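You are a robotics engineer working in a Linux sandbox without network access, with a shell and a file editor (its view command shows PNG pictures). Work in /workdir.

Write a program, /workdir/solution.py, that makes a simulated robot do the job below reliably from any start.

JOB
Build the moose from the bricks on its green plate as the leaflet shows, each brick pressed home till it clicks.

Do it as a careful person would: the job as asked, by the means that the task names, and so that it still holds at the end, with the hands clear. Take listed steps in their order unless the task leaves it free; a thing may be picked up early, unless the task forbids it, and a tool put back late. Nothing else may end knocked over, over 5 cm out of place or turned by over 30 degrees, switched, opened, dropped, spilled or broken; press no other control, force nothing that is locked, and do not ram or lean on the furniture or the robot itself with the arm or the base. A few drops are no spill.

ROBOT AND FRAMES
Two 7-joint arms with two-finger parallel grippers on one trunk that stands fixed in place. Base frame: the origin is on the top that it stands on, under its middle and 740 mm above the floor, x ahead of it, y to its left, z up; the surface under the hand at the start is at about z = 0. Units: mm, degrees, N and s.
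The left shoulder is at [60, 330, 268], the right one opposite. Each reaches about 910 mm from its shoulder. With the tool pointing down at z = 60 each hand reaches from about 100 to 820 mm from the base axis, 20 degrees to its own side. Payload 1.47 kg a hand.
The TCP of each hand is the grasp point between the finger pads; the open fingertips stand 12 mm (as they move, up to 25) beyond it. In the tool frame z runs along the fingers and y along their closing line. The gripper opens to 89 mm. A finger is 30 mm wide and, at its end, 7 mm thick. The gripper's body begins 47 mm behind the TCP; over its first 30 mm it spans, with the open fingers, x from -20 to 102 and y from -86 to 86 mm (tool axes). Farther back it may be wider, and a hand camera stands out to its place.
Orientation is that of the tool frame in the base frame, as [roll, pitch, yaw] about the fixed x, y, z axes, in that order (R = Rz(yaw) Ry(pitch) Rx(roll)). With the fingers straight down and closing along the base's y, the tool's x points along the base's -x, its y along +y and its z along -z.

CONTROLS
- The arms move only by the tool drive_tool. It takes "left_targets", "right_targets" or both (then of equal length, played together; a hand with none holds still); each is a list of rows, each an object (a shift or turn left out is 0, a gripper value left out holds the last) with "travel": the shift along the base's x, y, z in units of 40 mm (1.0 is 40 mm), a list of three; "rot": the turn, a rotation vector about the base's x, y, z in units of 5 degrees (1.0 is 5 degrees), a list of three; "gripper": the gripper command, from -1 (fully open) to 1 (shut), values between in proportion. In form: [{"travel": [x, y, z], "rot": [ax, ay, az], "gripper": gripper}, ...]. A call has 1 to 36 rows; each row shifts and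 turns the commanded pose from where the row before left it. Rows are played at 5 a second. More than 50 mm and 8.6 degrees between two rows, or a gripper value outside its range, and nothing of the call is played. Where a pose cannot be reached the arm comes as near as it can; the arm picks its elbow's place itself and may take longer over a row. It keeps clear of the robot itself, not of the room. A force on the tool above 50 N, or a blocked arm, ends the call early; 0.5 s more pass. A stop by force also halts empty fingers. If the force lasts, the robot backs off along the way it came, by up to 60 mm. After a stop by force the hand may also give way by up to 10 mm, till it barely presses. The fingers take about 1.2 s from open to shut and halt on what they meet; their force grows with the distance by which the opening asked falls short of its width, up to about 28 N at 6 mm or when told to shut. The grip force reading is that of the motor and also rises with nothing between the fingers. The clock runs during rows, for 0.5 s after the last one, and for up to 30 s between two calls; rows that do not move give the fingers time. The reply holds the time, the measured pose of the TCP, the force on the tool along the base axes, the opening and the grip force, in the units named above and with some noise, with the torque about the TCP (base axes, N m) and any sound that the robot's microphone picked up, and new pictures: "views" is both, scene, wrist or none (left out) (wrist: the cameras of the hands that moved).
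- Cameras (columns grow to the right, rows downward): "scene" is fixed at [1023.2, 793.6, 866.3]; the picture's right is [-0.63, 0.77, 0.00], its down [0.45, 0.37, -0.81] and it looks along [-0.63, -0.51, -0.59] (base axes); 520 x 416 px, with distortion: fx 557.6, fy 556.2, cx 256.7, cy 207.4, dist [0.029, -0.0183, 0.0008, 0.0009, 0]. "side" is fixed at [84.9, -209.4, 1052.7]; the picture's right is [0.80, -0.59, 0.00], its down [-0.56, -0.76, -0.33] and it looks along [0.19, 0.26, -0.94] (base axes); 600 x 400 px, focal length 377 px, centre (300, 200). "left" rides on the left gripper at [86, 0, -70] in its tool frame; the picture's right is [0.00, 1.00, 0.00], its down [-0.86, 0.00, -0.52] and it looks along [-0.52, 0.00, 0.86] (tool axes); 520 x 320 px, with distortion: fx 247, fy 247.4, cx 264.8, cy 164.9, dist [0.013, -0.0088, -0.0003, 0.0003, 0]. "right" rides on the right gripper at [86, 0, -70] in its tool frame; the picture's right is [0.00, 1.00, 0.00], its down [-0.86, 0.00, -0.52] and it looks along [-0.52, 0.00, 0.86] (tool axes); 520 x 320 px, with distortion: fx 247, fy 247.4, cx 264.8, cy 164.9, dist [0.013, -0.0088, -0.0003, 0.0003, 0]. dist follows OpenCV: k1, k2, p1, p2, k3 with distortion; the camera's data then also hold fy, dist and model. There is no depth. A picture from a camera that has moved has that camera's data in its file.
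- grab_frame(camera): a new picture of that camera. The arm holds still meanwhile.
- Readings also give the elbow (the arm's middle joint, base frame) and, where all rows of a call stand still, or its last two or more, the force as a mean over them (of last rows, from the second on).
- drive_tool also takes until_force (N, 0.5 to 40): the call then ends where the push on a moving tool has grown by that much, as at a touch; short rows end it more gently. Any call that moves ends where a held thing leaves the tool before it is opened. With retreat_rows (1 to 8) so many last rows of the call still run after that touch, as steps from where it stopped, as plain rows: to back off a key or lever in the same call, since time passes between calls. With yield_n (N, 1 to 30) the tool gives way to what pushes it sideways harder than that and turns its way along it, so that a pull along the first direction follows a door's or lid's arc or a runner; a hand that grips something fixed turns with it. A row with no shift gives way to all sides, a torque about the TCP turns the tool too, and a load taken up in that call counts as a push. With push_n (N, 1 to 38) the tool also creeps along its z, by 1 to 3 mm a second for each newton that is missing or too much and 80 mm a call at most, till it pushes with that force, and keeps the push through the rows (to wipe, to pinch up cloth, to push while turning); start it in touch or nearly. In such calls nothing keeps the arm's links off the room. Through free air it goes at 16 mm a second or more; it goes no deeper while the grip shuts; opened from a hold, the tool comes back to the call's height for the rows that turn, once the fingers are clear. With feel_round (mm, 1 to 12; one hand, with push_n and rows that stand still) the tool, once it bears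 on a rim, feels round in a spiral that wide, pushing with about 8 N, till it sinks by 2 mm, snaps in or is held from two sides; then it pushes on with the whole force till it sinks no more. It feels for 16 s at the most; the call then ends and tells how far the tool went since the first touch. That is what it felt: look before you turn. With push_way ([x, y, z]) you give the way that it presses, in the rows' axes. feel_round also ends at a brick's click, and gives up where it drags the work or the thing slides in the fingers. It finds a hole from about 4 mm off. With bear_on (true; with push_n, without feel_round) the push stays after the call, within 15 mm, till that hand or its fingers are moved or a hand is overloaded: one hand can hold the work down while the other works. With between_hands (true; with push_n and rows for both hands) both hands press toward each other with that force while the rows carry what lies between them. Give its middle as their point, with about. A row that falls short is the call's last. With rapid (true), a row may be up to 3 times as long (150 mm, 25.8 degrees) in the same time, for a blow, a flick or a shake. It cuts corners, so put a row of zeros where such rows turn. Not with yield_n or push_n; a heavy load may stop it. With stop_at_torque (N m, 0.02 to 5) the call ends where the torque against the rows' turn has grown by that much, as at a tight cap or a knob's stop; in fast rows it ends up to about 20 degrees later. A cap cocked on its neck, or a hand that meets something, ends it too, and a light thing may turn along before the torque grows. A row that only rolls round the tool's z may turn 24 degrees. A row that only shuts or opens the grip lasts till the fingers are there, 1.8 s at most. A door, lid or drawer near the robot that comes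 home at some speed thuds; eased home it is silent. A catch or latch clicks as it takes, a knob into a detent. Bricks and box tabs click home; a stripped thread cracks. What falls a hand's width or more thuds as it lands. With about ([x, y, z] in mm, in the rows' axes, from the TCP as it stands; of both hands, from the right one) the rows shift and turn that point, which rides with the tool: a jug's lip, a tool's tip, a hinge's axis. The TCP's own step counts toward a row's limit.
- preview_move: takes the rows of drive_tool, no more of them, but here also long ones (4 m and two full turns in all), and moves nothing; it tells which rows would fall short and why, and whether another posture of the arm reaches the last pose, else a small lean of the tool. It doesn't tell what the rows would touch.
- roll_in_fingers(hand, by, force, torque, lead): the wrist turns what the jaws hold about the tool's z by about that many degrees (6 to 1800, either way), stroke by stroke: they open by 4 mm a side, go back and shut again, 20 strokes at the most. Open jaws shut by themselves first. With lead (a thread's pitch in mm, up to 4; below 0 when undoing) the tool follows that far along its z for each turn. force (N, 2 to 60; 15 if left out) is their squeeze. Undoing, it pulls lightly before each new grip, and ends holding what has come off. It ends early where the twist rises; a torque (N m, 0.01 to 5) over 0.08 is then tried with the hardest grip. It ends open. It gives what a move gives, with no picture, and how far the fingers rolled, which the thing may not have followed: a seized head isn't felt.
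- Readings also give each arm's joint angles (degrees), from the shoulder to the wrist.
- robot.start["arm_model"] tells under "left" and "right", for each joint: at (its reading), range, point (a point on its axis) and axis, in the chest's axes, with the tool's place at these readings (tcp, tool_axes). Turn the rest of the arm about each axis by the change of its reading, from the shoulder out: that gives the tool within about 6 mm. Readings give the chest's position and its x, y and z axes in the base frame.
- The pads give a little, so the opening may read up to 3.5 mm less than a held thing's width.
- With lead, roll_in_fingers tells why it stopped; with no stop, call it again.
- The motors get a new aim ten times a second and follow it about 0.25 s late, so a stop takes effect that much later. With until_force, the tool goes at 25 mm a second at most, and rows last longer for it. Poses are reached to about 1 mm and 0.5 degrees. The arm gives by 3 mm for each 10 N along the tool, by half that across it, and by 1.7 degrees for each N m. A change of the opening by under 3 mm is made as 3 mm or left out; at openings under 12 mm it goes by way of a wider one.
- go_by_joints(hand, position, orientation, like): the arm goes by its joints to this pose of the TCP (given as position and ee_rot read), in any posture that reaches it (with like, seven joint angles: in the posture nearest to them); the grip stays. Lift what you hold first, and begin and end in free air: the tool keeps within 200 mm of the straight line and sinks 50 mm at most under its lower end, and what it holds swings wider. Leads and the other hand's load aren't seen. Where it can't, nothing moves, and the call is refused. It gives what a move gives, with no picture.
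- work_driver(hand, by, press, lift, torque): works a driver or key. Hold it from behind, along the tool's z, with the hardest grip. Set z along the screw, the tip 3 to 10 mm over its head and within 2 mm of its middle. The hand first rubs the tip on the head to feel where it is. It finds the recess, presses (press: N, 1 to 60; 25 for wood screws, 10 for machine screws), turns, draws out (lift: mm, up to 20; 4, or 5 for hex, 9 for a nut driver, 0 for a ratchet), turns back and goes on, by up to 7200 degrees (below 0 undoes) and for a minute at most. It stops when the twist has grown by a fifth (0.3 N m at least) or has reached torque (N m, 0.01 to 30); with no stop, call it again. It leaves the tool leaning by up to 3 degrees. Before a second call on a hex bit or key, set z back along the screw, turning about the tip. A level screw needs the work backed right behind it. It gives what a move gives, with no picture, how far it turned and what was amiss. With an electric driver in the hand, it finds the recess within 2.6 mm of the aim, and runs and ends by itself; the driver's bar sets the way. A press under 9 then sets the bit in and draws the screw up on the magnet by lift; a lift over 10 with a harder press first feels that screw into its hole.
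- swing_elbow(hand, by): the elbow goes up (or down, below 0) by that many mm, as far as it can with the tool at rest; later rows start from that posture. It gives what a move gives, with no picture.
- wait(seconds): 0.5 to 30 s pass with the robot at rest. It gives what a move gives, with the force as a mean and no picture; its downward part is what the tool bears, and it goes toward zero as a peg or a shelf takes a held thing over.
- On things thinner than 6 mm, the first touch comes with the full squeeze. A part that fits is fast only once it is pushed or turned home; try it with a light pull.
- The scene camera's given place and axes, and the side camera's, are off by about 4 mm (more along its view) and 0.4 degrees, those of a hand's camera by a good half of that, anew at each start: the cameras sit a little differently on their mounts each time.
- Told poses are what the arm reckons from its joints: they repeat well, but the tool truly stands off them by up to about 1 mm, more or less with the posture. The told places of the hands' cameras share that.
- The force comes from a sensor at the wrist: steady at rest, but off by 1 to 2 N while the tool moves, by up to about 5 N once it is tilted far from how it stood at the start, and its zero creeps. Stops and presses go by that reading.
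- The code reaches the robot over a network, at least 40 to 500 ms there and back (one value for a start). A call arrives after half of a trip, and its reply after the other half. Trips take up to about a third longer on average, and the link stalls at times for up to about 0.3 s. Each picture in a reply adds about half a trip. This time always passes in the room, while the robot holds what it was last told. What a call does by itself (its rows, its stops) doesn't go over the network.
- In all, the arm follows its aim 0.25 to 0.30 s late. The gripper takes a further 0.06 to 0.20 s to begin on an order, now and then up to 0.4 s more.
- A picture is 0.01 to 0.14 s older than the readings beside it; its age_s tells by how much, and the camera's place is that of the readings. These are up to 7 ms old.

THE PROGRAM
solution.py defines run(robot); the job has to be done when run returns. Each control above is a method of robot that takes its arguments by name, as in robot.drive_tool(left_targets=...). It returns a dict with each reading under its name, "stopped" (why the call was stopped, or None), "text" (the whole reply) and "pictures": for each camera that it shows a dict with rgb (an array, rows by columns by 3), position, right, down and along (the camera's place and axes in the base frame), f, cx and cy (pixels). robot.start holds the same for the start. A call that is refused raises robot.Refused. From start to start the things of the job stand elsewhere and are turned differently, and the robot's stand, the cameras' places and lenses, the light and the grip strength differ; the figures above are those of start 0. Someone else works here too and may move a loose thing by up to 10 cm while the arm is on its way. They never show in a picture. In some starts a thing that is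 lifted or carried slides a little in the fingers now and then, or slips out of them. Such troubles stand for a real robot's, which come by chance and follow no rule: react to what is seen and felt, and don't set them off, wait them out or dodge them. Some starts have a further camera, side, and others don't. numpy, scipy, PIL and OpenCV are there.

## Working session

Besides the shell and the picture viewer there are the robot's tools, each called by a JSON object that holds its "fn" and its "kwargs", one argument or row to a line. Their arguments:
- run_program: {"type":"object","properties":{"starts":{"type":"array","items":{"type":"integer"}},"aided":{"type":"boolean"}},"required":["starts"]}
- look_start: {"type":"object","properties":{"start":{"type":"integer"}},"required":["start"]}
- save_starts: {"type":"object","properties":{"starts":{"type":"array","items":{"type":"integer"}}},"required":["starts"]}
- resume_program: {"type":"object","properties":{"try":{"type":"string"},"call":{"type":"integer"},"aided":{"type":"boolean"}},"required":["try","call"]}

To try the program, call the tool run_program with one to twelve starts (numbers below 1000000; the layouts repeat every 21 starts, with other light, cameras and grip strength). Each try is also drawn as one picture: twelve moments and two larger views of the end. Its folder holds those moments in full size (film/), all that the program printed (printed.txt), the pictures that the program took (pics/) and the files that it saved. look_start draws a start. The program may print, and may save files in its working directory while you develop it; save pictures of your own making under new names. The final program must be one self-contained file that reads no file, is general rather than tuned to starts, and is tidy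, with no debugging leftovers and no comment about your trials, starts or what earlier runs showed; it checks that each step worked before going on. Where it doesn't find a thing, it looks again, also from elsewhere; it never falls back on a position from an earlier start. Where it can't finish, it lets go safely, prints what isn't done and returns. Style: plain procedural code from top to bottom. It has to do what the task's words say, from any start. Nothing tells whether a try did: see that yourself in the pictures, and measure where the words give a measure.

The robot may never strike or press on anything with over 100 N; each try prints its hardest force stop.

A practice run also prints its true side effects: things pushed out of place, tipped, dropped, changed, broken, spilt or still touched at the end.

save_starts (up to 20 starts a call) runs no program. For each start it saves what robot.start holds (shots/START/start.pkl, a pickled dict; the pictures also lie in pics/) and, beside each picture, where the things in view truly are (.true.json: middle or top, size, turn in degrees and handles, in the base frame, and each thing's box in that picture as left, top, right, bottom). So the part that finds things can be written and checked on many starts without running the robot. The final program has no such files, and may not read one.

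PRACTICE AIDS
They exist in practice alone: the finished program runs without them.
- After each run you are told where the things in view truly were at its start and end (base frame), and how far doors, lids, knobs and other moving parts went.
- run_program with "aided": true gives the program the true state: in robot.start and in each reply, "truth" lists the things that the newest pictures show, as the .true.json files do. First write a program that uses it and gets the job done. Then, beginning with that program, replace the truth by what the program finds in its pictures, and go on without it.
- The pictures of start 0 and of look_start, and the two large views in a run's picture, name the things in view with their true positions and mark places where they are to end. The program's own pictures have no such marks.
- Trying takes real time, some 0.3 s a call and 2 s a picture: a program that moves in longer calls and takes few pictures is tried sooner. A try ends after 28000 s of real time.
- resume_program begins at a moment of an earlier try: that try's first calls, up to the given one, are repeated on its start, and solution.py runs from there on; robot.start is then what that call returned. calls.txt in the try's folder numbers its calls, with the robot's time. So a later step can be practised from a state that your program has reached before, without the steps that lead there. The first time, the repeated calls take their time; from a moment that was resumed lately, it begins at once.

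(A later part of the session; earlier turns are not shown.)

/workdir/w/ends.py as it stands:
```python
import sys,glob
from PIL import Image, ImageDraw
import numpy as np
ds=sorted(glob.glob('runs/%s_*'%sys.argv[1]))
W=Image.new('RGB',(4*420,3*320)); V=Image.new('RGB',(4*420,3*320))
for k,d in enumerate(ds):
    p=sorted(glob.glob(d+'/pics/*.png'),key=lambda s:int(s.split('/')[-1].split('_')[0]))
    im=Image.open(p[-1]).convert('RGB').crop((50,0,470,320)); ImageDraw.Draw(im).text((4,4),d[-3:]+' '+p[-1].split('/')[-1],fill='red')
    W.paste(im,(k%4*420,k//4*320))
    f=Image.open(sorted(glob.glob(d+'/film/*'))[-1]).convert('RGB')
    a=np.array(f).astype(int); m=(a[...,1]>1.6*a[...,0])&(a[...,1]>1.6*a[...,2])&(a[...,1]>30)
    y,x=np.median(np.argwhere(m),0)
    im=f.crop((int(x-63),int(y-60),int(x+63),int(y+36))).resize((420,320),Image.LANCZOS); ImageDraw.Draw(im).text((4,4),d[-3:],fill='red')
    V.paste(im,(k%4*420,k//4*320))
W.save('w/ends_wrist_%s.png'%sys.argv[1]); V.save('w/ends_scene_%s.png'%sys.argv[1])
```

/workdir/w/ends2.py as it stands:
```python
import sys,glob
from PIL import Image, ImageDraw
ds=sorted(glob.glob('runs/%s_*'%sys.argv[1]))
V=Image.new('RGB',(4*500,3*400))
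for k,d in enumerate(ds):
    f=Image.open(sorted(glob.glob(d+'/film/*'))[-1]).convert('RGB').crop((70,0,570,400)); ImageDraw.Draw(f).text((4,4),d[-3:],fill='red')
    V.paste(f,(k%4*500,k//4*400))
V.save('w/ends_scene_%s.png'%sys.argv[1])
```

View /workdir/w/ends_scene_028.png

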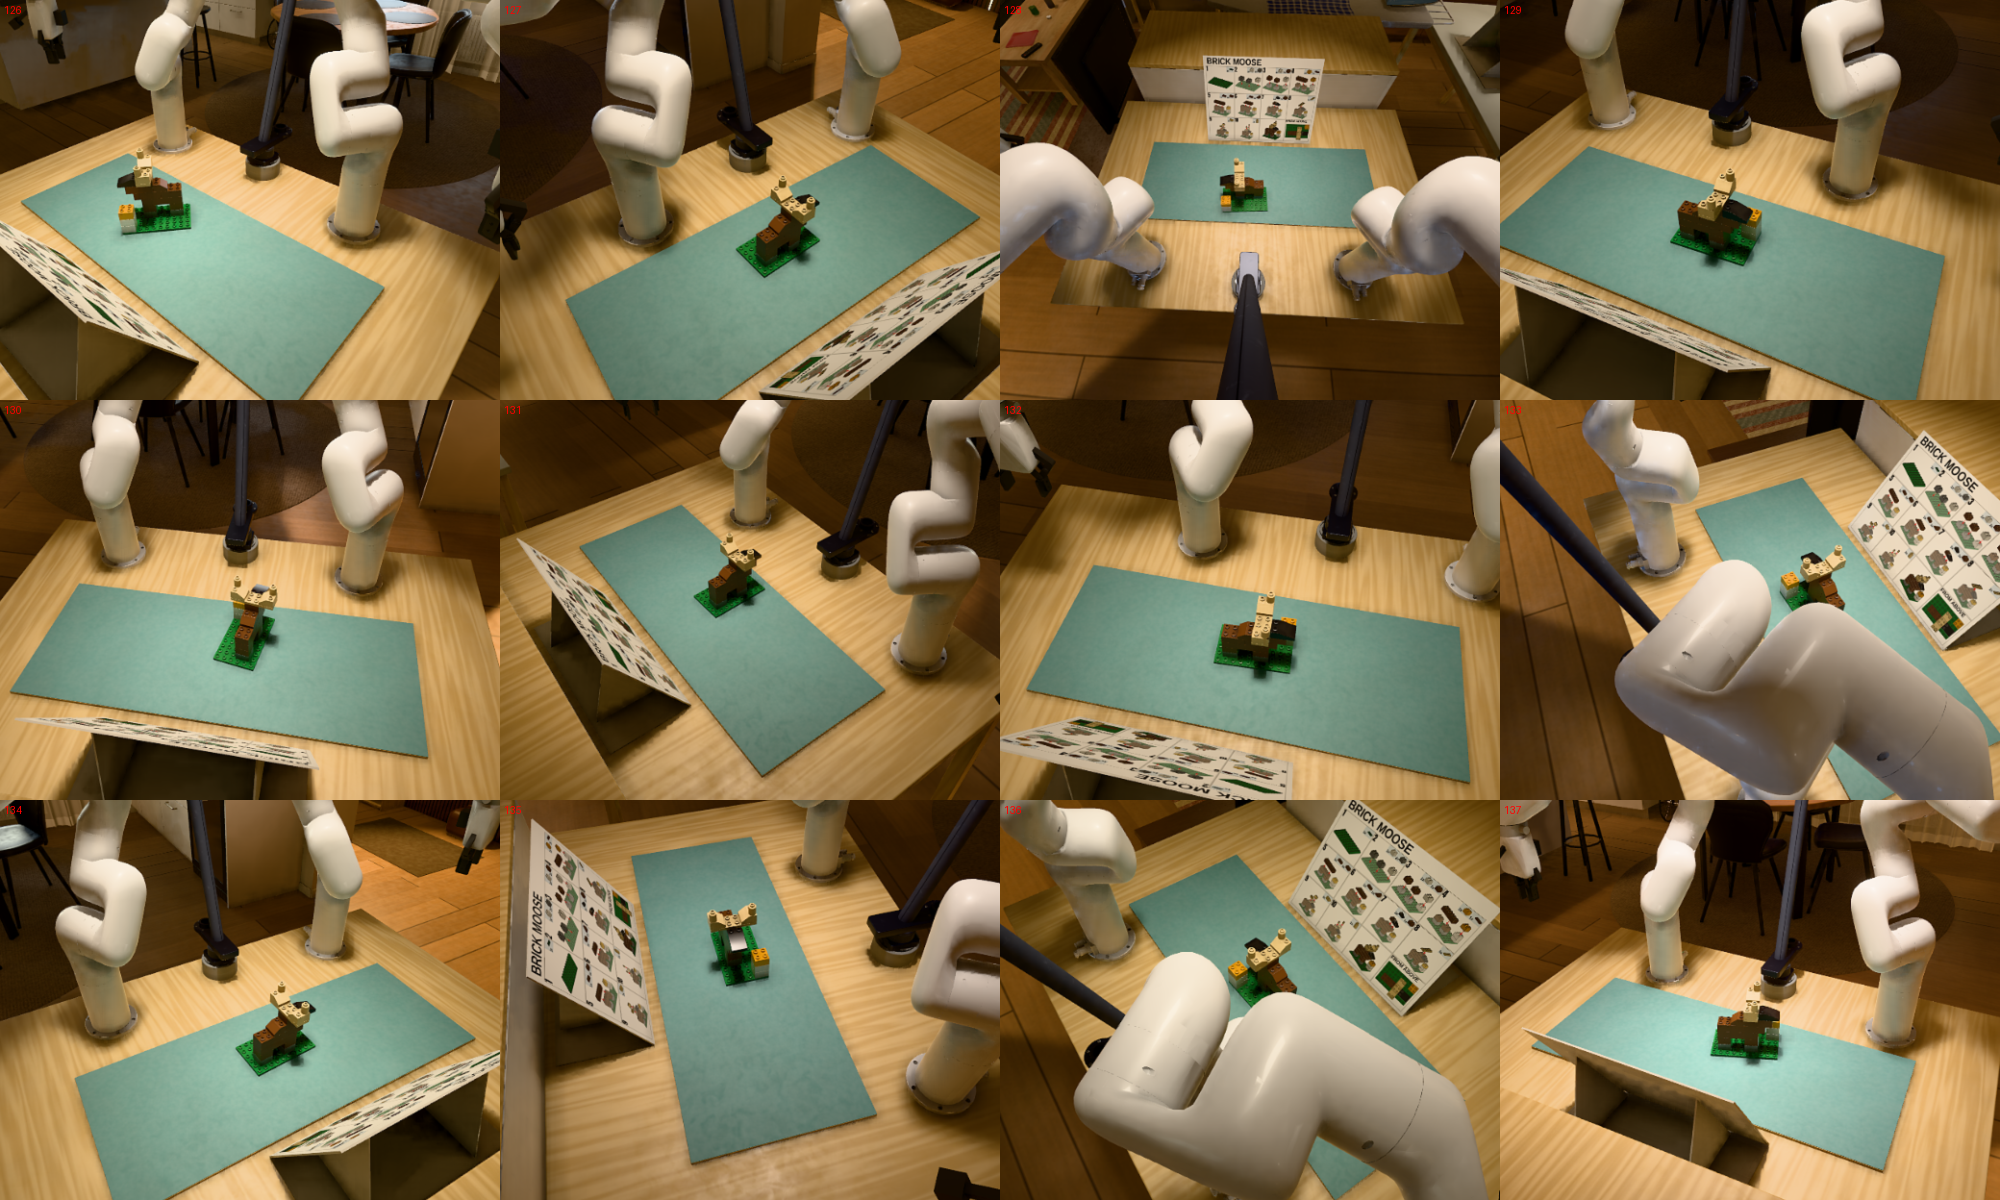

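```bash
cd /workdir; for d in runs/027_*; do echo "$d LOST=$(grep -c LOST $d/log.txt) pop=$(grep -c -i 'pop' $d/log.txt) thud=$(grep -c -i thud $d/log.txt) STRUCK=$(grep -c STRUCK $d/log.txt) left=$(grep -c -i -E 'left the|slip|leaves' $d/log.txt)"; done; grep -h -i -E 'LOST|thud|pop|STRUCK|left the|slip' runs/027_*/log.txt | cut -c1-190 | head -50; cp solution.py w/final028.py
```

```text
runs/027_start112 LOST=0 pop=2 thud=0 STRUCK=0 left=0
runs/027_start114 LOST=0 pop=0 thud=0 STRUCK=0 left=0
runs/027_start116 LOST=0 pop=0 thud=0 STRUCK=0 left=0
runs/027_start117 LOST=0 pop=0 thud=0 STRUCK=0 left=0
runs/027_start118 LOST=1 pop=0 thud=0 STRUCK=0 left=1
runs/027_start119 LOST=0 pop=0 thud=0 STRUCK=0 left=0
runs/027_start120 LOST=0 pop=0 thud=0 STRUCK=0 left=0
runs/027_start121 LOST=0 pop=0 thud=0 STRUCK=0 left=0
runs/027_start122 LOST=0 pop=2 thud=0 STRUCK=0 left=0
runs/027_start123 LOST=1 pop=0 thud=0 STRUCK=0 left=1
runs/027_start124 LOST=0 pop=0 thud=0 STRUCK=0 left=0
runs/027_start125 LOST=0 pop=0 thud=0 STRUCK=0 left=0
   ['heard: pop']
   ['heard: pop, click']
  stopped left stopped in row 8 (left hand): the held thing left the tool; the commanded pose is now the  [ 32.7 244.9 -118.5 0.3 -0.2 139.8]
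  LOST [434. 186. 111.]
   ['heard: click, pop']
  push 1.5/0/0.00 -0.4/2/0.07 -0.8/8/-0.08 CLICK, POP at [-0.8 0.2] drift [-0.9 0.2] [-1. 1.5]
  stopped right stopped in row 8 (right hand): the held thing left the tool; the commanded pose is now the [-14.1 26.3 13.8 0.5 -0. 7.8]
  LOST [343. -62. 121.]
```

{"fn": "run_program", "kwargs": {
  "starts": [138,139,140,141,142,143,144,145,146]
}}

```text
start 138: the program ran to its end; ended at 1026 s after 780 calls; force stops 0; side effects: none; picture: runs/029_start138/film.png
truly, at the start (base frame, mm): green base plate middle [348.0, -23.0, 14.0], turned 91.0 degrees; grey two-by-two brick middle [124.0, 197.0, 12.0], turned 73.0 degrees; grey two-by-two brick middle [186.0, -273.0, 17.0], turned -142.0 degrees; white two-by-two brick middle [460.0, -222.0, 21.0], turned -63.0 degrees; brown two-by-two brick middle [389.0, 165.0, 21.0], turned 128.0 degrees; brown two-by-two brick middle [244.0, -35.0, 21.0], turned 34.0 degrees; white two-by-two brick middle [410.0, 320.0, 21.0], turned -179.0 degrees; brown two-by-six brick middle [275.0, 356.0, 21.0], turned 170.0 degrees; yellow two-by-two brick middle [255.0, 24.0, 21.0], turned 99.0 degrees; brown two-by-three brick middle [215.0, 129.0, 21.0], turned -141.0 degrees; brown two-by-four brick middle [215.0, -103.0, 21.0], turned 4.0 degrees; brown two-by-two sloped brick middle [426.0, 418.0, 19.0], turned -148.0 degrees; brown two-by-four brick middle [358.0, -251.0, 21.0], turned 93.0 degrees; brown two-by-two brick middle [189.0, 394.0, 17.0], turned -18.0 degrees; black two-by-three sloped brick middle [407.0, -336.0, 21.0], turned -89.0 degrees; beige two-by-six building plate middle [275.0, -281.0, 14.0], turned -70.0 degrees
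truly, at the end (base frame, mm): green base plate middle [339.0, -17.0, 14.0], turned 91.0 degrees; grey two-by-two brick middle [355.0, 0.0, 27.0], turned 1.0 degrees; grey two-by-two brick middle [356.0, -64.0, 27.0], turned 91.0 degrees; white two-by-two brick middle [305.0, 47.0, 46.0], turned 1.0 degrees; brown two-by-two brick middle [355.0, 0.0, 46.0], turned 91.0 degrees; brown two-by-two brick middle [356.0, -64.0, 46.0], turned 1.0 degrees; white two-by-two brick middle [305.0, 47.0, 27.0], turned 91.0 degrees; brown two-by-six brick middle [355.0, -32.0, 66.0], turned 91.0 degrees; yellow two-by-two brick middle [306.0, 47.0, 66.0], turned 91.0 degrees; brown two-by-three brick middle [356.0, -56.0, 85.0], turned -89.0 degrees; brown two-by-four brick middle [355.0, 0.0, 85.0], turned 91.0 degrees; brown two-by-two sloped brick middle [356.0, -32.0, 104.0], turned -89.0 degrees; brown two-by-four brick middle [354.0, 16.0, 104.0], turned 92.0 degrees; brown two-by-two brick middle [355.0, 0.0, 123.0], turned 2.0 degrees; black two-by-three sloped brick middle [354.0, 40.0, 123.0], turned 92.0 degrees; beige two-by-six building plate middle [355.0, 0.0, 136.0], turned 1.0 degrees

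start 139: the program ran to its end; ended at 1120 s after 692 calls; force stops 0; side effects: none; picture: runs/029_start139/film.png
truly, at the start (base frame, mm): green base plate middle [348.0, -73.0, 14.0], turned 91.0 degrees; grey two-by-two brick middle [106.0, 53.0, 12.0], turned -55.0 degrees; grey two-by-two brick middle [254.0, -345.0, 21.0], turned -18.0 degrees; white two-by-two brick middle [375.0, -225.0, 21.0], turned 6.0 degrees; brown two-by-two brick middle [406.0, 56.0, 21.0], turned 108.0 degrees; brown two-by-two brick middle [280.0, -417.0, 21.0], turned 159.0 degrees; white two-by-two brick middle [448.0, 175.0, 21.0], turned 98.0 degrees; brown two-by-six brick middle [26.0, 209.0, 12.0], turned 6.0 degrees; yellow two-by-two brick middle [217.0, -136.0, 21.0], turned 90.0 degrees; brown two-by-three brick middle [349.0, 317.0, 21.0], turned -52.0 degrees; brown two-by-four brick middle [76.0, -152.0, 12.0], turned 24.0 degrees; brown two-by-two sloped brick middle [417.0, 324.0, 21.0], turned 57.0 degrees; brown two-by-four brick middle [456.0, -334.0, 21.0], turned 177.0 degrees; brown two-by-two brick middle [157.0, 144.0, 12.0], turned 163.0 degrees; black two-by-three sloped brick middle [423.0, -412.0, 21.0], turned 103.0 degrees; beige two-by-six building plate middle [193.0, -73.0, 13.0], turned 156.0 degrees
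truly, at the end (base frame, mm): green base plate middle [343.0, -77.0, 14.0], turned 92.0 degrees; grey two-by-two brick middle [358.0, -61.0, 27.0], turned -88.0 degrees; grey two-by-two brick middle [360.0, -125.0, 27.0], turned 2.0 degrees; white two-by-two brick middle [309.0, -14.0, 27.0], turned 1.0 degrees; brown two-by-two brick middle [360.0, -125.0, 46.0], turned 92.0 degrees; brown two-by-two brick middle [358.0, -61.0, 46.0], turned -178.0 degrees; white two-by-two brick middle [309.0, -14.0, 46.0], turned 92.0 degrees; brown two-by-six brick middle [359.0, -93.0, 66.0], turned 92.0 degrees; yellow two-by-two brick middle [309.0, -14.0, 66.0], turned 92.0 degrees; brown two-by-three brick middle [360.0, -117.0, 85.0], turned -88.0 degrees; brown two-by-four brick middle [358.0, -45.0, 104.0], turned 92.0 degrees; brown two-by-two sloped brick middle [359.0, -93.0, 104.0], turned -88.0 degrees; brown two-by-four brick middle [358.0, -61.0, 85.0], turned -88.0 degrees; brown two-by-two brick middle [358.0, -61.0, 123.0], turned 92.0 degrees; black two-by-three sloped brick middle [357.0, -21.0, 123.0], turned 92.0 degrees; beige two-by-six building plate middle [358.0, -61.0, 136.0], turned -178.0 degrees

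start 140: the program ran to its end; ended at 1150 s after 771 calls; force stops 0; side effects: none; picture: runs/029_start140/film.png
truly, at the start (base frame, mm): green base plate middle [348.0, 27.0, 14.0], turned 91.0 degrees; grey two-by-two brick middle [229.0, 160.0, 21.0], turned 156.0 degrees; grey two-by-two brick middle [245.0, 0.0, 21.0], turned 131.0 degrees; white two-by-two brick middle [386.0, -142.0, 21.0], turned -36.0 degrees; brown two-by-two brick middle [451.0, -16.0, 21.0], turned -19.0 degrees; brown two-by-two brick middle [77.0, -42.0, 12.0], turned 38.0 degrees; white two-by-two brick middle [375.0, 293.0, 21.0], turned 43.0 degrees; brown two-by-six brick middle [287.0, 473.0, 19.0], turned 128.0 degrees; yellow two-by-two brick middle [148.0, 204.0, 12.0], turned 88.0 degrees; brown two-by-three brick middle [102.0, 47.0, 12.0], turned -61.0 degrees; brown two-by-four brick middle [188.0, -227.0, 19.0], turned 21.0 degrees; brown two-by-two sloped brick middle [437.0, 455.0, 21.0], turned -90.0 degrees; brown two-by-four brick middle [368.0, -376.0, 21.0], turned 97.0 degrees; brown two-by-two brick middle [193.0, 424.0, 19.0], turned -139.0 degrees; black two-by-three sloped brick middle [432.0, -318.0, 21.0], turned -3.0 degrees; beige two-by-six building plate middle [235.0, -314.0, 14.0], turned 94.0 degrees
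truly, at the end (base frame, mm): green base plate middle [341.0, 23.0, 14.0], turned 93.0 degrees; grey two-by-two brick middle [357.0, 40.0, 27.0], turned -177.0 degrees; grey two-by-two brick middle [360.0, -24.0, 27.0], turned 93.0 degrees; white two-by-two brick middle [306.0, 86.0, 46.0], turned 3.0 degrees; brown two-by-two brick middle [360.0, -24.0, 46.0], turned 3.0 degrees; brown two-by-two brick middle [356.0, 40.0, 123.0], turned -177.0 degrees; white two-by-two brick middle [306.0, 86.0, 27.0], turned 3.0 degrees; brown two-by-six brick middle [358.0, 8.0, 66.0], turned 93.0 degrees; yellow two-by-two brick middle [306.0, 86.0, 66.0], turned 3.0 degrees; brown two-by-three brick middle [359.0, -16.0, 85.0], turned 93.0 degrees; brown two-by-four brick middle [356.0, 56.0, 104.0], turned 93.0 degrees; brown two-by-two sloped brick middle [358.0, 8.0, 104.0], turned -87.0 degrees; brown two-by-four brick middle [356.0, 40.0, 85.0], turned -87.0 degrees; brown two-by-two brick middle [357.0, 40.0, 46.0], turned -177.0 degrees; black two-by-three sloped brick middle [354.0, 80.0, 123.0], turned 93.0 degrees; beige two-by-six building plate middle [356.0, 40.0, 136.0], turned -177.0 degrees

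start 141: the program ran to its end; ended at 1013 s after 763 calls; force stops 0; side effects: none; picture: runs/029_start141/film.png
truly, at the start (base frame, mm): green base plate middle [196.0, -115.0, 14.0], turned -173.0 degrees; grey two-by-two brick middle [328.0, 66.0, 21.0], turned 154.0 degrees; grey two-by-two brick middle [271.0, -16.0, 21.0], turned 46.0 degrees; white two-by-two brick middle [457.0, 54.0, 21.0], turned -35.0 degrees; brown two-by-two brick middle [423.0, 123.0, 21.0], turned 40.0 degrees; brown two-by-two brick middle [69.0, -68.0, 12.0], turned -25.0 degrees; white two-by-two brick middle [447.0, 303.0, 21.0], turned 8.0 degrees; brown two-by-six brick middle [233.0, 276.0, 21.0], turned 83.0 degrees; yellow two-by-two brick middle [259.0, 42.0, 21.0], turned 4.0 degrees; brown two-by-three brick middle [26.0, 171.0, 12.0], turned 20.0 degrees; brown two-by-four brick middle [141.0, -20.0, 12.0], turned 7.0 degrees; brown two-by-two sloped brick middle [366.0, 258.0, 21.0], turned -155.0 degrees; brown two-by-four brick middle [424.0, -389.0, 21.0], turned -48.0 degrees; brown two-by-two brick middle [58.0, 82.0, 12.0], turned 133.0 degrees; black two-by-three sloped brick middle [372.0, -296.0, 21.0], turned 10.0 degrees; beige two-by-six building plate middle [214.0, -357.0, 14.0], turned -168.0 degrees
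truly, at the end (base frame, mm): green base plate middle [293.0, -74.0, 14.0], turned -174.0 degrees; grey two-by-two brick middle [310.0, -88.0, 27.0], turned 96.0 degrees; grey two-by-two brick middle [247.0, -94.0, 27.0], turned 6.0 degrees; white two-by-two brick middle [354.0, -36.0, 46.0], turned 6.0 degrees; brown two-by-two brick middle [247.0, -94.0, 46.0], turned 6.0 degrees; brown two-by-two brick middle [310.0, -88.0, 123.0], turned 6.0 degrees; white two-by-two brick middle [354.0, -36.0, 27.0], turned -84.0 degrees; brown two-by-six brick middle [279.0, -91.0, 66.0], turned 6.0 degrees; yellow two-by-two brick middle [354.0, -36.0, 66.0], turned 6.0 degrees; brown two-by-three brick middle [255.0, -93.0, 85.0], turned 6.0 degrees; brown two-by-four brick middle [310.0, -88.0, 85.0], turned 6.0 degrees; brown two-by-two sloped brick middle [279.0, -91.0, 104.0], turned -174.0 degrees; brown two-by-four brick middle [326.0, -86.0, 104.0], turned 6.0 degrees; brown two-by-two brick middle [310.0, -88.0, 46.0], turned 6.0 degrees; black two-by-three sloped brick middle [350.0, -84.0, 123.0], turned 6.0 degrees; beige two-by-six building plate middle [310.0, -87.0, 136.0], turned -84.0 degrees

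start 142: the program ran to its end; ended at 1207 s after 726 calls; force stops 0; side effects: none; picture: runs/029_start142/film.png
truly, at the start (base frame, mm): green base plate middle [298.0, -223.0, 14.0], turned 91.0 degrees; grey two-by-two brick middle [181.0, -151.0, 21.0], turned -28.0 degrees; grey two-by-two brick middle [71.0, -115.0, 12.0], turned -126.0 degrees; white two-by-two brick middle [301.0, -407.0, 21.0], turned 68.0 degrees; brown two-by-two brick middle [362.0, -80.0, 21.0], turned -139.0 degrees; brown two-by-two brick middle [93.0, -246.0, 12.0], turned -121.0 degrees; white two-by-two brick middle [368.0, 61.0, 21.0], turned 2.0 degrees; brown two-by-six brick middle [7.0, 148.0, 12.0], turned 38.0 degrees; yellow two-by-two brick middle [129.0, 103.0, 16.0], turned -109.0 degrees; brown two-by-three brick middle [199.0, -86.0, 21.0], turned 123.0 degrees; brown two-by-four brick middle [178.0, -596.0, 21.0], turned 31.0 degrees; brown two-by-two sloped brick middle [346.0, 162.0, 21.0], turned 127.0 degrees; brown two-by-four brick middle [394.0, -553.0, 21.0], turned -178.0 degrees; brown two-by-two brick middle [192.0, -234.0, 21.0], turned -170.0 degrees; black two-by-three sloped brick middle [406.0, -497.0, 21.0], turned -32.0 degrees; beige two-by-six building plate middle [22.0, -453.0, 5.0], turned -65.0 degrees
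truly, at the end (base frame, mm): green base plate middle [283.0, -223.0, 14.0], turned 92.0 degrees; grey two-by-two brick middle [298.0, -206.0, 27.0], turned -88.0 degrees; grey two-by-two brick middle [301.0, -270.0, 27.0], turned -178.0 degrees; white two-by-two brick middle [249.0, -160.0, 46.0], turned 92.0 degrees; brown two-by-two brick middle [301.0, -270.0, 46.0], turned -178.0 degrees; brown two-by-two brick middle [298.0, -206.0, 123.0], turned -88.0 degrees; white two-by-two brick middle [249.0, -160.0, 27.0], turned 2.0 degrees; brown two-by-six brick middle [300.0, -238.0, 66.0], turned 92.0 degrees; yellow two-by-two brick middle [249.0, -160.0, 66.0], turned -178.0 degrees; brown two-by-three brick middle [300.0, -262.0, 85.0], turned 92.0 degrees; brown two-by-four brick middle [298.0, -206.0, 85.0], turned 92.0 degrees; brown two-by-two sloped brick middle [299.0, -238.0, 104.0], turned -88.0 degrees; brown two-by-four brick middle [298.0, -190.0, 104.0], turned -88.0 degrees; brown two-by-two brick middle [298.0, -206.0, 46.0], turned -178.0 degrees; black two-by-three sloped brick middle [297.0, -166.0, 123.0], turned 92.0 degrees; beige two-by-six building plate middle [298.0, -206.0, 136.0], turned 2.0 degrees

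start 143: the program ran to its end; ended at 1452 s after 821 calls; force stops 0; side effects: none; picture: runs/029_start143/film.png
truly, at the start (base frame, mm): green base plate middle [348.0, 127.0, 14.0], turned 91.0 degrees; grey two-by-two brick middle [208.0, 68.0, 21.0], turned -103.0 degrees; grey two-by-two brick middle [240.0, -256.0, 21.0], turned 144.0 degrees; white two-by-two brick middle [446.0, 53.0, 21.0], turned -175.0 degrees; brown two-by-two brick middle [422.0, 264.0, 21.0], turned -27.0 degrees; brown two-by-two brick middle [186.0, -115.0, 17.0], turned 37.0 degrees; white two-by-two brick middle [431.0, 363.0, 21.0], turned -73.0 degrees; brown two-by-six brick middle [85.0, 450.0, 12.0], turned 163.0 degrees; yellow two-by-two brick middle [344.0, 299.0, 21.0], turned 43.0 degrees; brown two-by-three brick middle [100.0, 196.0, 12.0], turned 172.0 degrees; brown two-by-four brick middle [77.0, 95.0, 12.0], turned 62.0 degrees; brown two-by-two sloped brick middle [382.0, 371.0, 21.0], turned -84.0 degrees; brown two-by-four brick middle [456.0, -176.0, 21.0], turned -152.0 degrees; brown two-by-two brick middle [186.0, 387.0, 17.0], turned -119.0 degrees; black two-by-three sloped brick middle [376.0, -177.0, 21.0], turned 107.0 degrees; beige two-by-six building plate middle [271.0, -79.0, 14.0], turned -175.0 degrees
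truly, at the end (base frame, mm): green base plate middle [346.0, 123.0, 14.0], turned 94.0 degrees; grey two-by-two brick middle [366.0, 76.0, 27.0], turned -86.0 degrees; grey two-by-two brick middle [361.0, 140.0, 27.0], turned -176.0 degrees; white two-by-two brick middle [310.0, 185.0, 27.0], turned -176.0 degrees; brown two-by-two brick middle [366.0, 76.0, 46.0], turned -86.0 degrees; brown two-by-two brick middle [361.0, 140.0, 46.0], turned 4.0 degrees; white two-by-two brick middle [310.0, 185.0, 46.0], turned -86.0 degrees; brown two-by-six brick middle [364.0, 108.0, 66.0], turned -86.0 degrees; yellow two-by-two brick middle [310.0, 185.0, 66.0], turned 4.0 degrees; brown two-by-three brick middle [365.0, 84.0, 85.0], turned -86.0 degrees; brown two-by-four brick middle [360.0, 156.0, 104.0], turned 94.0 degrees; brown two-by-two sloped brick middle [364.0, 108.0, 104.0], turned -86.0 degrees; brown two-by-four brick middle [361.0, 140.0, 85.0], turned -86.0 degrees; brown two-by-two brick middle [361.0, 140.0, 123.0], turned -176.0 degrees; black two-by-three sloped brick middle [358.0, 180.0, 123.0], turned 94.0 degrees; beige two-by-six building plate middle [361.0, 140.0, 136.0], turned -176.0 degrees

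start 144: the program ran to its end; ended at 1048 s after 742 calls; force stops 0; side effects: none; picture: runs/029_start144/film.png
truly, at the start (base frame, mm): green base plate middle [325.0, -49.0, 14.0], turned 110.0 degrees; grey two-by-two brick middle [213.0, 68.0, 21.0], turned 165.0 degrees; grey two-by-two brick middle [60.0, -181.0, 12.0], turned 127.0 degrees; white two-by-two brick middle [447.0, -220.0, 21.0], turned -111.0 degrees; brown two-by-two brick middle [457.0, 26.0, 21.0], turned 30.0 degrees; brown two-by-two brick middle [119.0, -62.0, 12.0], turned 172.0 degrees; white two-by-two brick middle [374.0, 168.0, 21.0], turned -175.0 degrees; brown two-by-six brick middle [80.0, 72.0, 12.0], turned 98.0 degrees; yellow two-by-two brick middle [253.0, 346.0, 21.0], turned -168.0 degrees; brown two-by-three brick middle [227.0, 204.0, 21.0], turned -72.0 degrees; brown two-by-four brick middle [183.0, -5.0, 18.0], turned -166.0 degrees; brown two-by-two sloped brick middle [461.0, 322.0, 21.0], turned -16.0 degrees; brown two-by-four brick middle [457.0, -341.0, 21.0], turned -54.0 degrees; brown two-by-two brick middle [208.0, -102.0, 21.0], turned -7.0 degrees; black two-by-three sloped brick middle [378.0, -355.0, 21.0], turned -177.0 degrees; beige two-by-six building plate middle [208.0, -417.0, 14.0], turned -19.0 degrees
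truly, at the end (base frame, mm): green base plate middle [322.0, -49.0, 14.0], turned 109.0 degrees; grey two-by-two brick middle [353.0, -89.0, 27.0], turned 109.0 degrees; grey two-by-two brick middle [332.0, -29.0, 27.0], turned -161.0 degrees; white two-by-two brick middle [271.0, 1.0, 27.0], turned -71.0 degrees; brown two-by-two brick middle [353.0, -89.0, 46.0], turned 19.0 degrees; brown two-by-two brick middle [332.0, -28.0, 123.0], turned -161.0 degrees; white two-by-two brick middle [271.0, 1.0, 46.0], turned 109.0 degrees; brown two-by-six brick middle [343.0, -59.0, 66.0], turned 109.0 degrees; yellow two-by-two brick middle [271.0, 1.0, 66.0], turned 109.0 degrees; brown two-by-three brick middle [351.0, -81.0, 85.0], turned -71.0 degrees; brown two-by-four brick middle [332.0, -29.0, 85.0], turned 109.0 degrees; brown two-by-two sloped brick middle [343.0, -59.0, 104.0], turned -71.0 degrees; brown two-by-four brick middle [327.0, -13.0, 104.0], turned 109.0 degrees; brown two-by-two brick middle [332.0, -29.0, 46.0], turned -71.0 degrees; black two-by-three sloped brick middle [319.0, 9.0, 123.0], turned 109.0 degrees; beige two-by-six building plate middle [332.0, -28.0, 136.0], turned 19.0 degrees

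start 145: the program ran to its end; ended at 1019 s after 652 calls; force stops 0; side effects: none; picture: runs/029_start145/film.png
truly, at the start (base frame, mm): green base plate middle [321.0, -92.0, 14.0], turned -135.0 degrees; grey two-by-two brick middle [273.0, 45.0, 21.0], turned -21.0 degrees; grey two-by-two brick middle [157.0, -189.0, 12.0], turned -5.0 degrees; white two-by-two brick middle [444.0, 20.0, 21.0], turned 113.0 degrees; brown two-by-two brick middle [390.0, 79.0, 21.0], turned 21.0 degrees; brown two-by-two brick middle [213.0, -226.0, 21.0], turned 155.0 degrees; white two-by-two brick middle [377.0, 211.0, 21.0], turned -169.0 degrees; brown two-by-six brick middle [326.0, 314.0, 21.0], turned 145.0 degrees; yellow two-by-two brick middle [223.0, 109.0, 21.0], turned -97.0 degrees; brown two-by-three brick middle [66.0, 131.0, 12.0], turned 163.0 degrees; brown two-by-four brick middle [109.0, -44.0, 12.0], turned -63.0 degrees; brown two-by-two sloped brick middle [439.0, 254.0, 21.0], turned 35.0 degrees; brown two-by-four brick middle [385.0, -469.0, 21.0], turned -106.0 degrees; brown two-by-two brick middle [108.0, 32.0, 12.0], turned -78.0 degrees; black two-by-three sloped brick middle [406.0, -323.0, 21.0], turned 144.0 degrees; beige two-by-six building plate middle [302.0, -336.0, 14.0], turned -98.0 degrees
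truly, at the end (base frame, mm): green base plate middle [321.0, -97.0, 14.0], turned -135.0 degrees; grey two-by-two brick middle [344.0, -52.0, 27.0], turned -45.0 degrees; grey two-by-two brick middle [299.0, -97.0, 27.0], turned 45.0 degrees; white two-by-two brick middle [298.0, -165.0, 27.0], turned 135.0 degrees; brown two-by-two brick middle [299.0, -97.0, 123.0], turned 45.0 degrees; brown two-by-two brick middle [344.0, -52.0, 46.0], turned 135.0 degrees; white two-by-two brick middle [298.0, -165.0, 46.0], turned 135.0 degrees; brown two-by-six brick middle [321.0, -75.0, 66.0], turned 45.0 degrees; yellow two-by-two brick middle [298.0, -165.0, 66.0], turned -135.0 degrees; brown two-by-three brick middle [338.0, -58.0, 85.0], turned 45.0 degrees; brown two-by-four brick middle [299.0, -97.0, 85.0], turned 45.0 degrees; brown two-by-two sloped brick middle [321.0, -75.0, 104.0], turned 45.0 degrees; brown two-by-four brick middle [287.0, -109.0, 104.0], turned 45.0 degrees; brown two-by-two brick middle [299.0, -97.0, 46.0], turned -45.0 degrees; black two-by-three sloped brick middle [270.0, -125.0, 123.0], turned -136.0 degrees; beige two-by-six building plate middle [299.0, -97.0, 136.0], turned -45.0 degrees

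start 146: the program ran to its end; ended at 1086 s after 767 calls; force stops 0; side effects: none; picture: runs/029_start146/film.png
truly, at the start (base frame, mm): green base plate middle [299.0, 37.0, 14.0], turned -176.0 degrees; grey two-by-two brick middle [269.0, 131.0, 21.0], turned -176.0 degrees; grey two-by-two brick middle [273.0, -388.0, 21.0], turned -110.0 degrees; white two-by-two brick middle [395.0, -125.0, 21.0], turned -27.0 degrees; brown two-by-two brick middle [418.0, 169.0, 21.0], turned -130.0 degrees; brown two-by-two brick middle [291.0, -55.0, 21.0], turned -99.0 degrees; white two-by-two brick middle [455.0, 303.0, 21.0], turned 103.0 degrees; brown two-by-six brick middle [234.0, 422.0, 21.0], turned 90.0 degrees; yellow two-by-two brick middle [194.0, 212.0, 19.0], turned -122.0 degrees; brown two-by-three brick middle [355.0, 267.0, 21.0], turned 36.0 degrees; brown two-by-four brick middle [237.0, -88.0, 21.0], turned 81.0 degrees; brown two-by-two sloped brick middle [418.0, 447.0, 17.0], turned -1.0 degrees; brown two-by-four brick middle [358.0, -397.0, 21.0], turned 50.0 degrees; brown two-by-two brick middle [340.0, 452.0, 17.0], turned -40.0 degrees; black two-by-three sloped brick middle [448.0, -337.0, 21.0], turned 50.0 degrees; beige two-by-six building plate middle [98.0, -87.0, 5.0], turned 70.0 degrees
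truly, at the end (base frame, mm): green base plate middle [299.0, 35.0, 14.0], turned -174.0 degrees; grey two-by-two brick middle [345.0, 55.0, 27.0], turned -174.0 degrees; grey two-by-two brick middle [281.0, 49.0, 27.0], turned 6.0 degrees; white two-by-two brick middle [238.0, -3.0, 27.0], turned 6.0 degrees; brown two-by-two brick middle [281.0, 49.0, 46.0], turned -174.0 degrees; brown two-by-two brick middle [345.0, 55.0, 46.0], turned -84.0 degrees; white two-by-two brick middle [238.0, -3.0, 46.0], turned 6.0 degrees; brown two-by-six brick middle [313.0, 52.0, 66.0], turned 6.0 degrees; yellow two-by-two brick middle [238.0, -3.0, 66.0], turned -174.0 degrees; brown two-by-three brick middle [337.0, 55.0, 85.0], turned 6.0 degrees; brown two-by-four brick middle [281.0, 49.0, 85.0], turned -174.0 degrees; brown two-by-two sloped brick middle [313.0, 52.0, 104.0], turned 6.0 degrees; brown two-by-four brick middle [265.0, 48.0, 104.0], turned 6.0 degrees; brown two-by-two brick middle [281.0, 49.0, 123.0], turned 5.0 degrees; black two-by-three sloped brick middle [241.0, 45.0, 123.0], turned -174.0 degrees; beige two-by-six building plate middle [281.0, 49.0, 136.0], turned 95.0 degrees
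```

```bash
cd /workdir; for d in runs/029_*; do echo "$d: [$(cat $d/printed.txt | head -5)]"; done; cmp solution.py w/final028.py && cmp solution.py runs/029_start146/solution.py && cmp solution.py runs/028_start126/solution.py && echo same; python3 w/ends.py 029; python3 w/ends2.py 029; grep -n "#" solution.py | cut -c1-150
```

```text
runs/029_start138: []
runs/029_start139: []
runs/029_start140: []
runs/029_start141: []
runs/029_start142: []
runs/029_start143: []
runs/029_start144: []
runs/029_start145: []
runs/029_start146: []
same
10:# Sizes of the bricks and of the mat, in mm.
15:# The leaflet in its order: colour, shape, middle in stud columns and rows of the plate, height above the plate, turn.
53:# ---------------------------------------------------------------- geometry
130:# ---------------------------------------------------------------- shapes
131:# An edge point is a row: place, direction, the normals of its two faces, its kind, its weight,
132:# the response that chance would give it, and whether it belongs to the body.
245:# ---------------------------------------------------------------- pictures
316:# ---------------------------------------------------------------- fitting shapes to pictures
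453:# ---------------------------------------------------------------- finding things
704:# ---------------------------------------------------------------- the arms
851:# ---------------------------------------------------------------- keeping clear
964:# ---------------------------------------------------------------- looking over the table
1257:# ---------------------------------------------------------------- choosing grips
1468:# ---------------------------------------------------------------- handling
```

View /workdir/w/ends_scene_029.png

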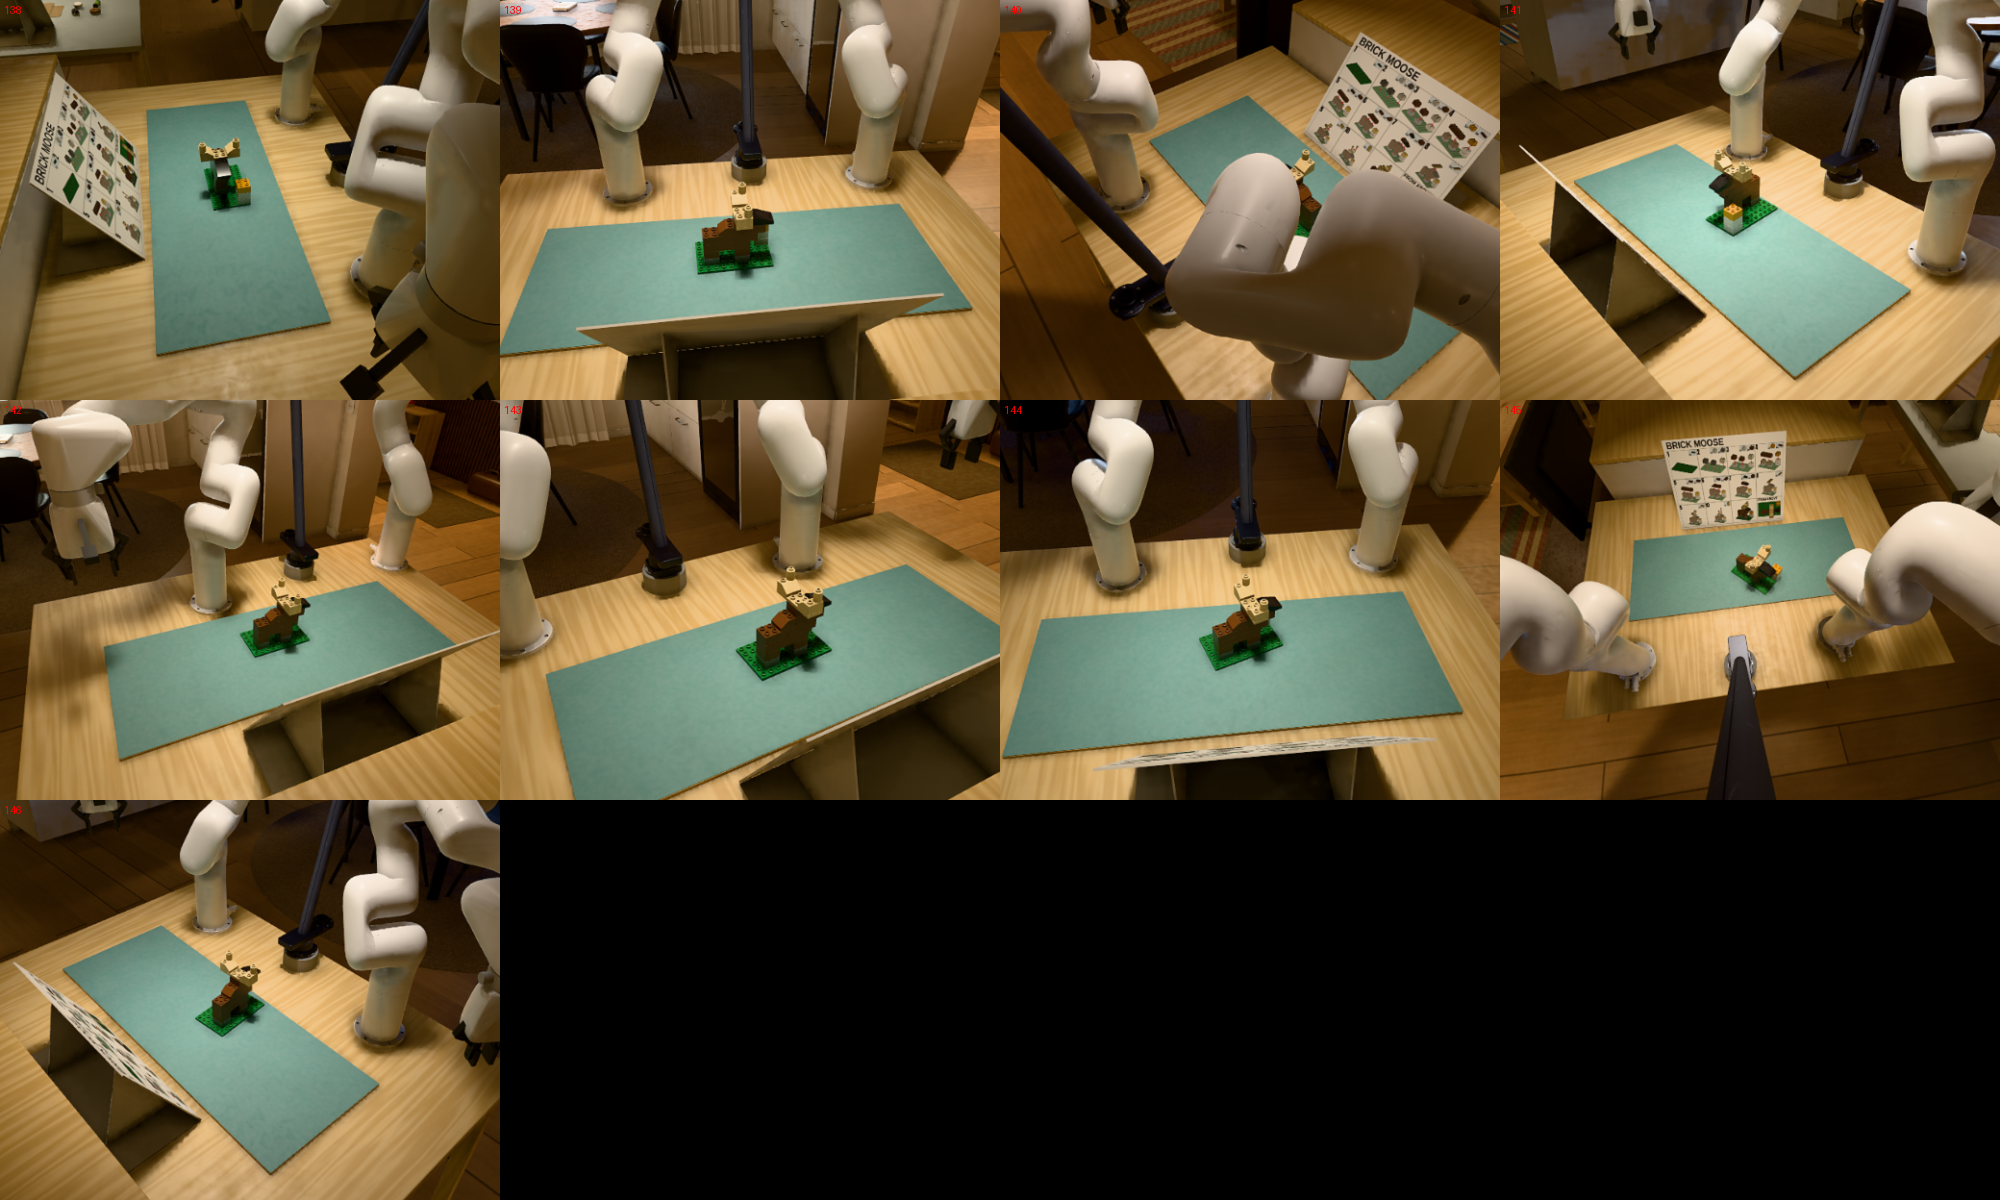

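View /workdir/w/ends_wrist_029.png

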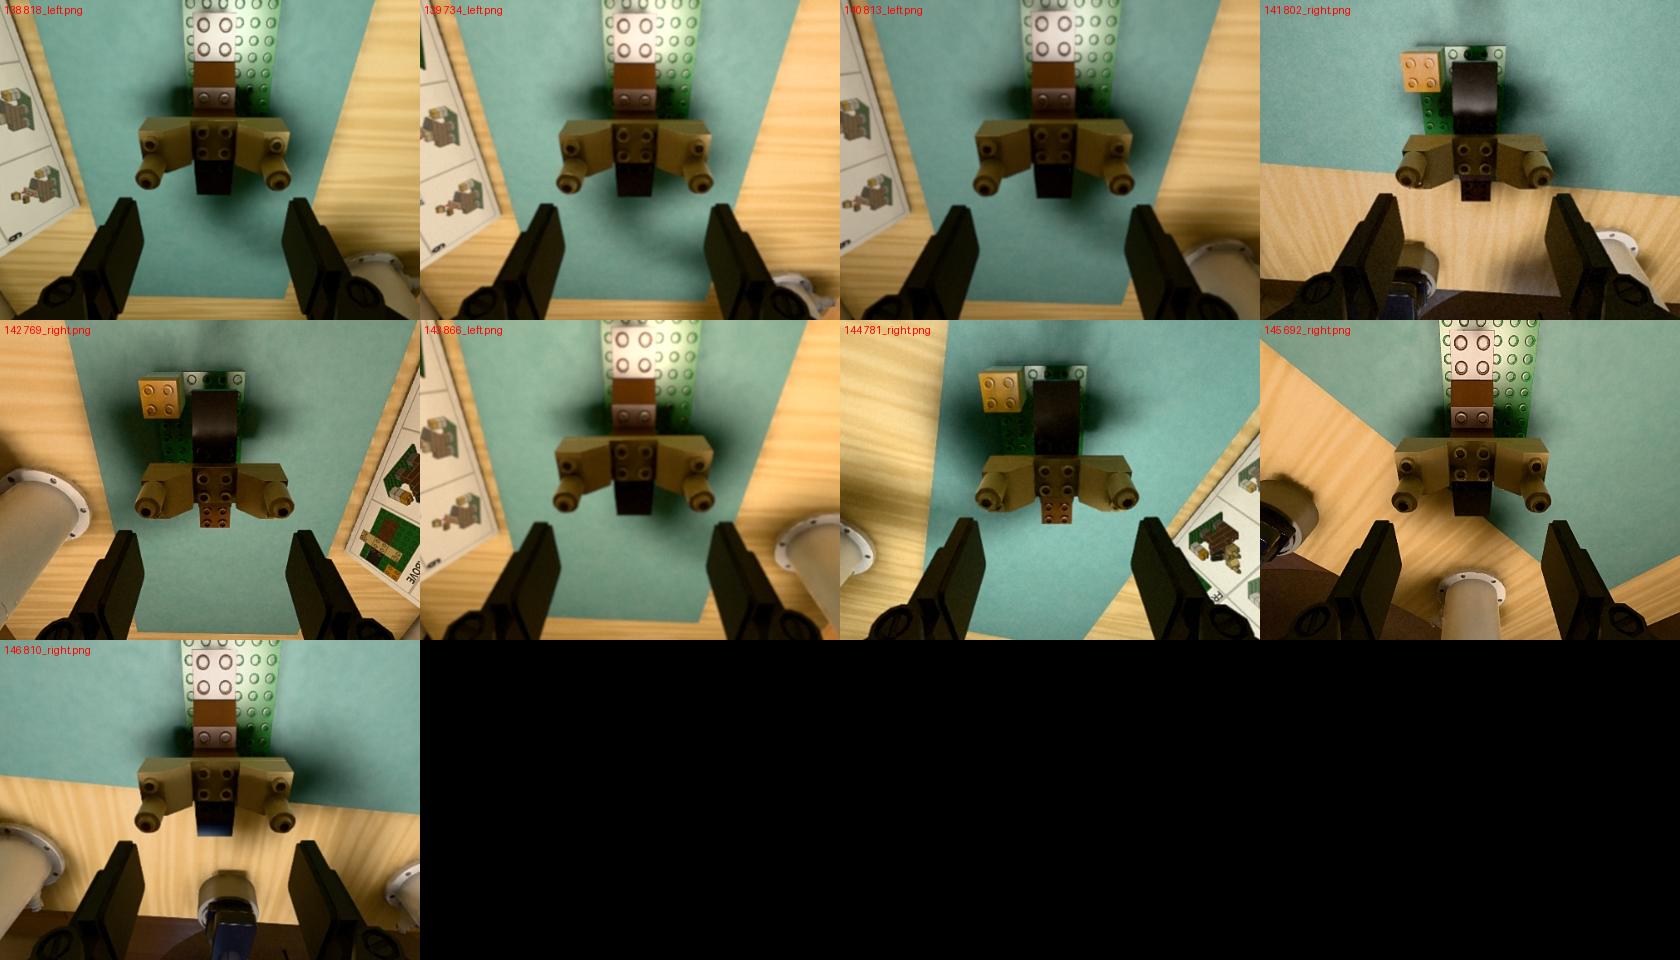

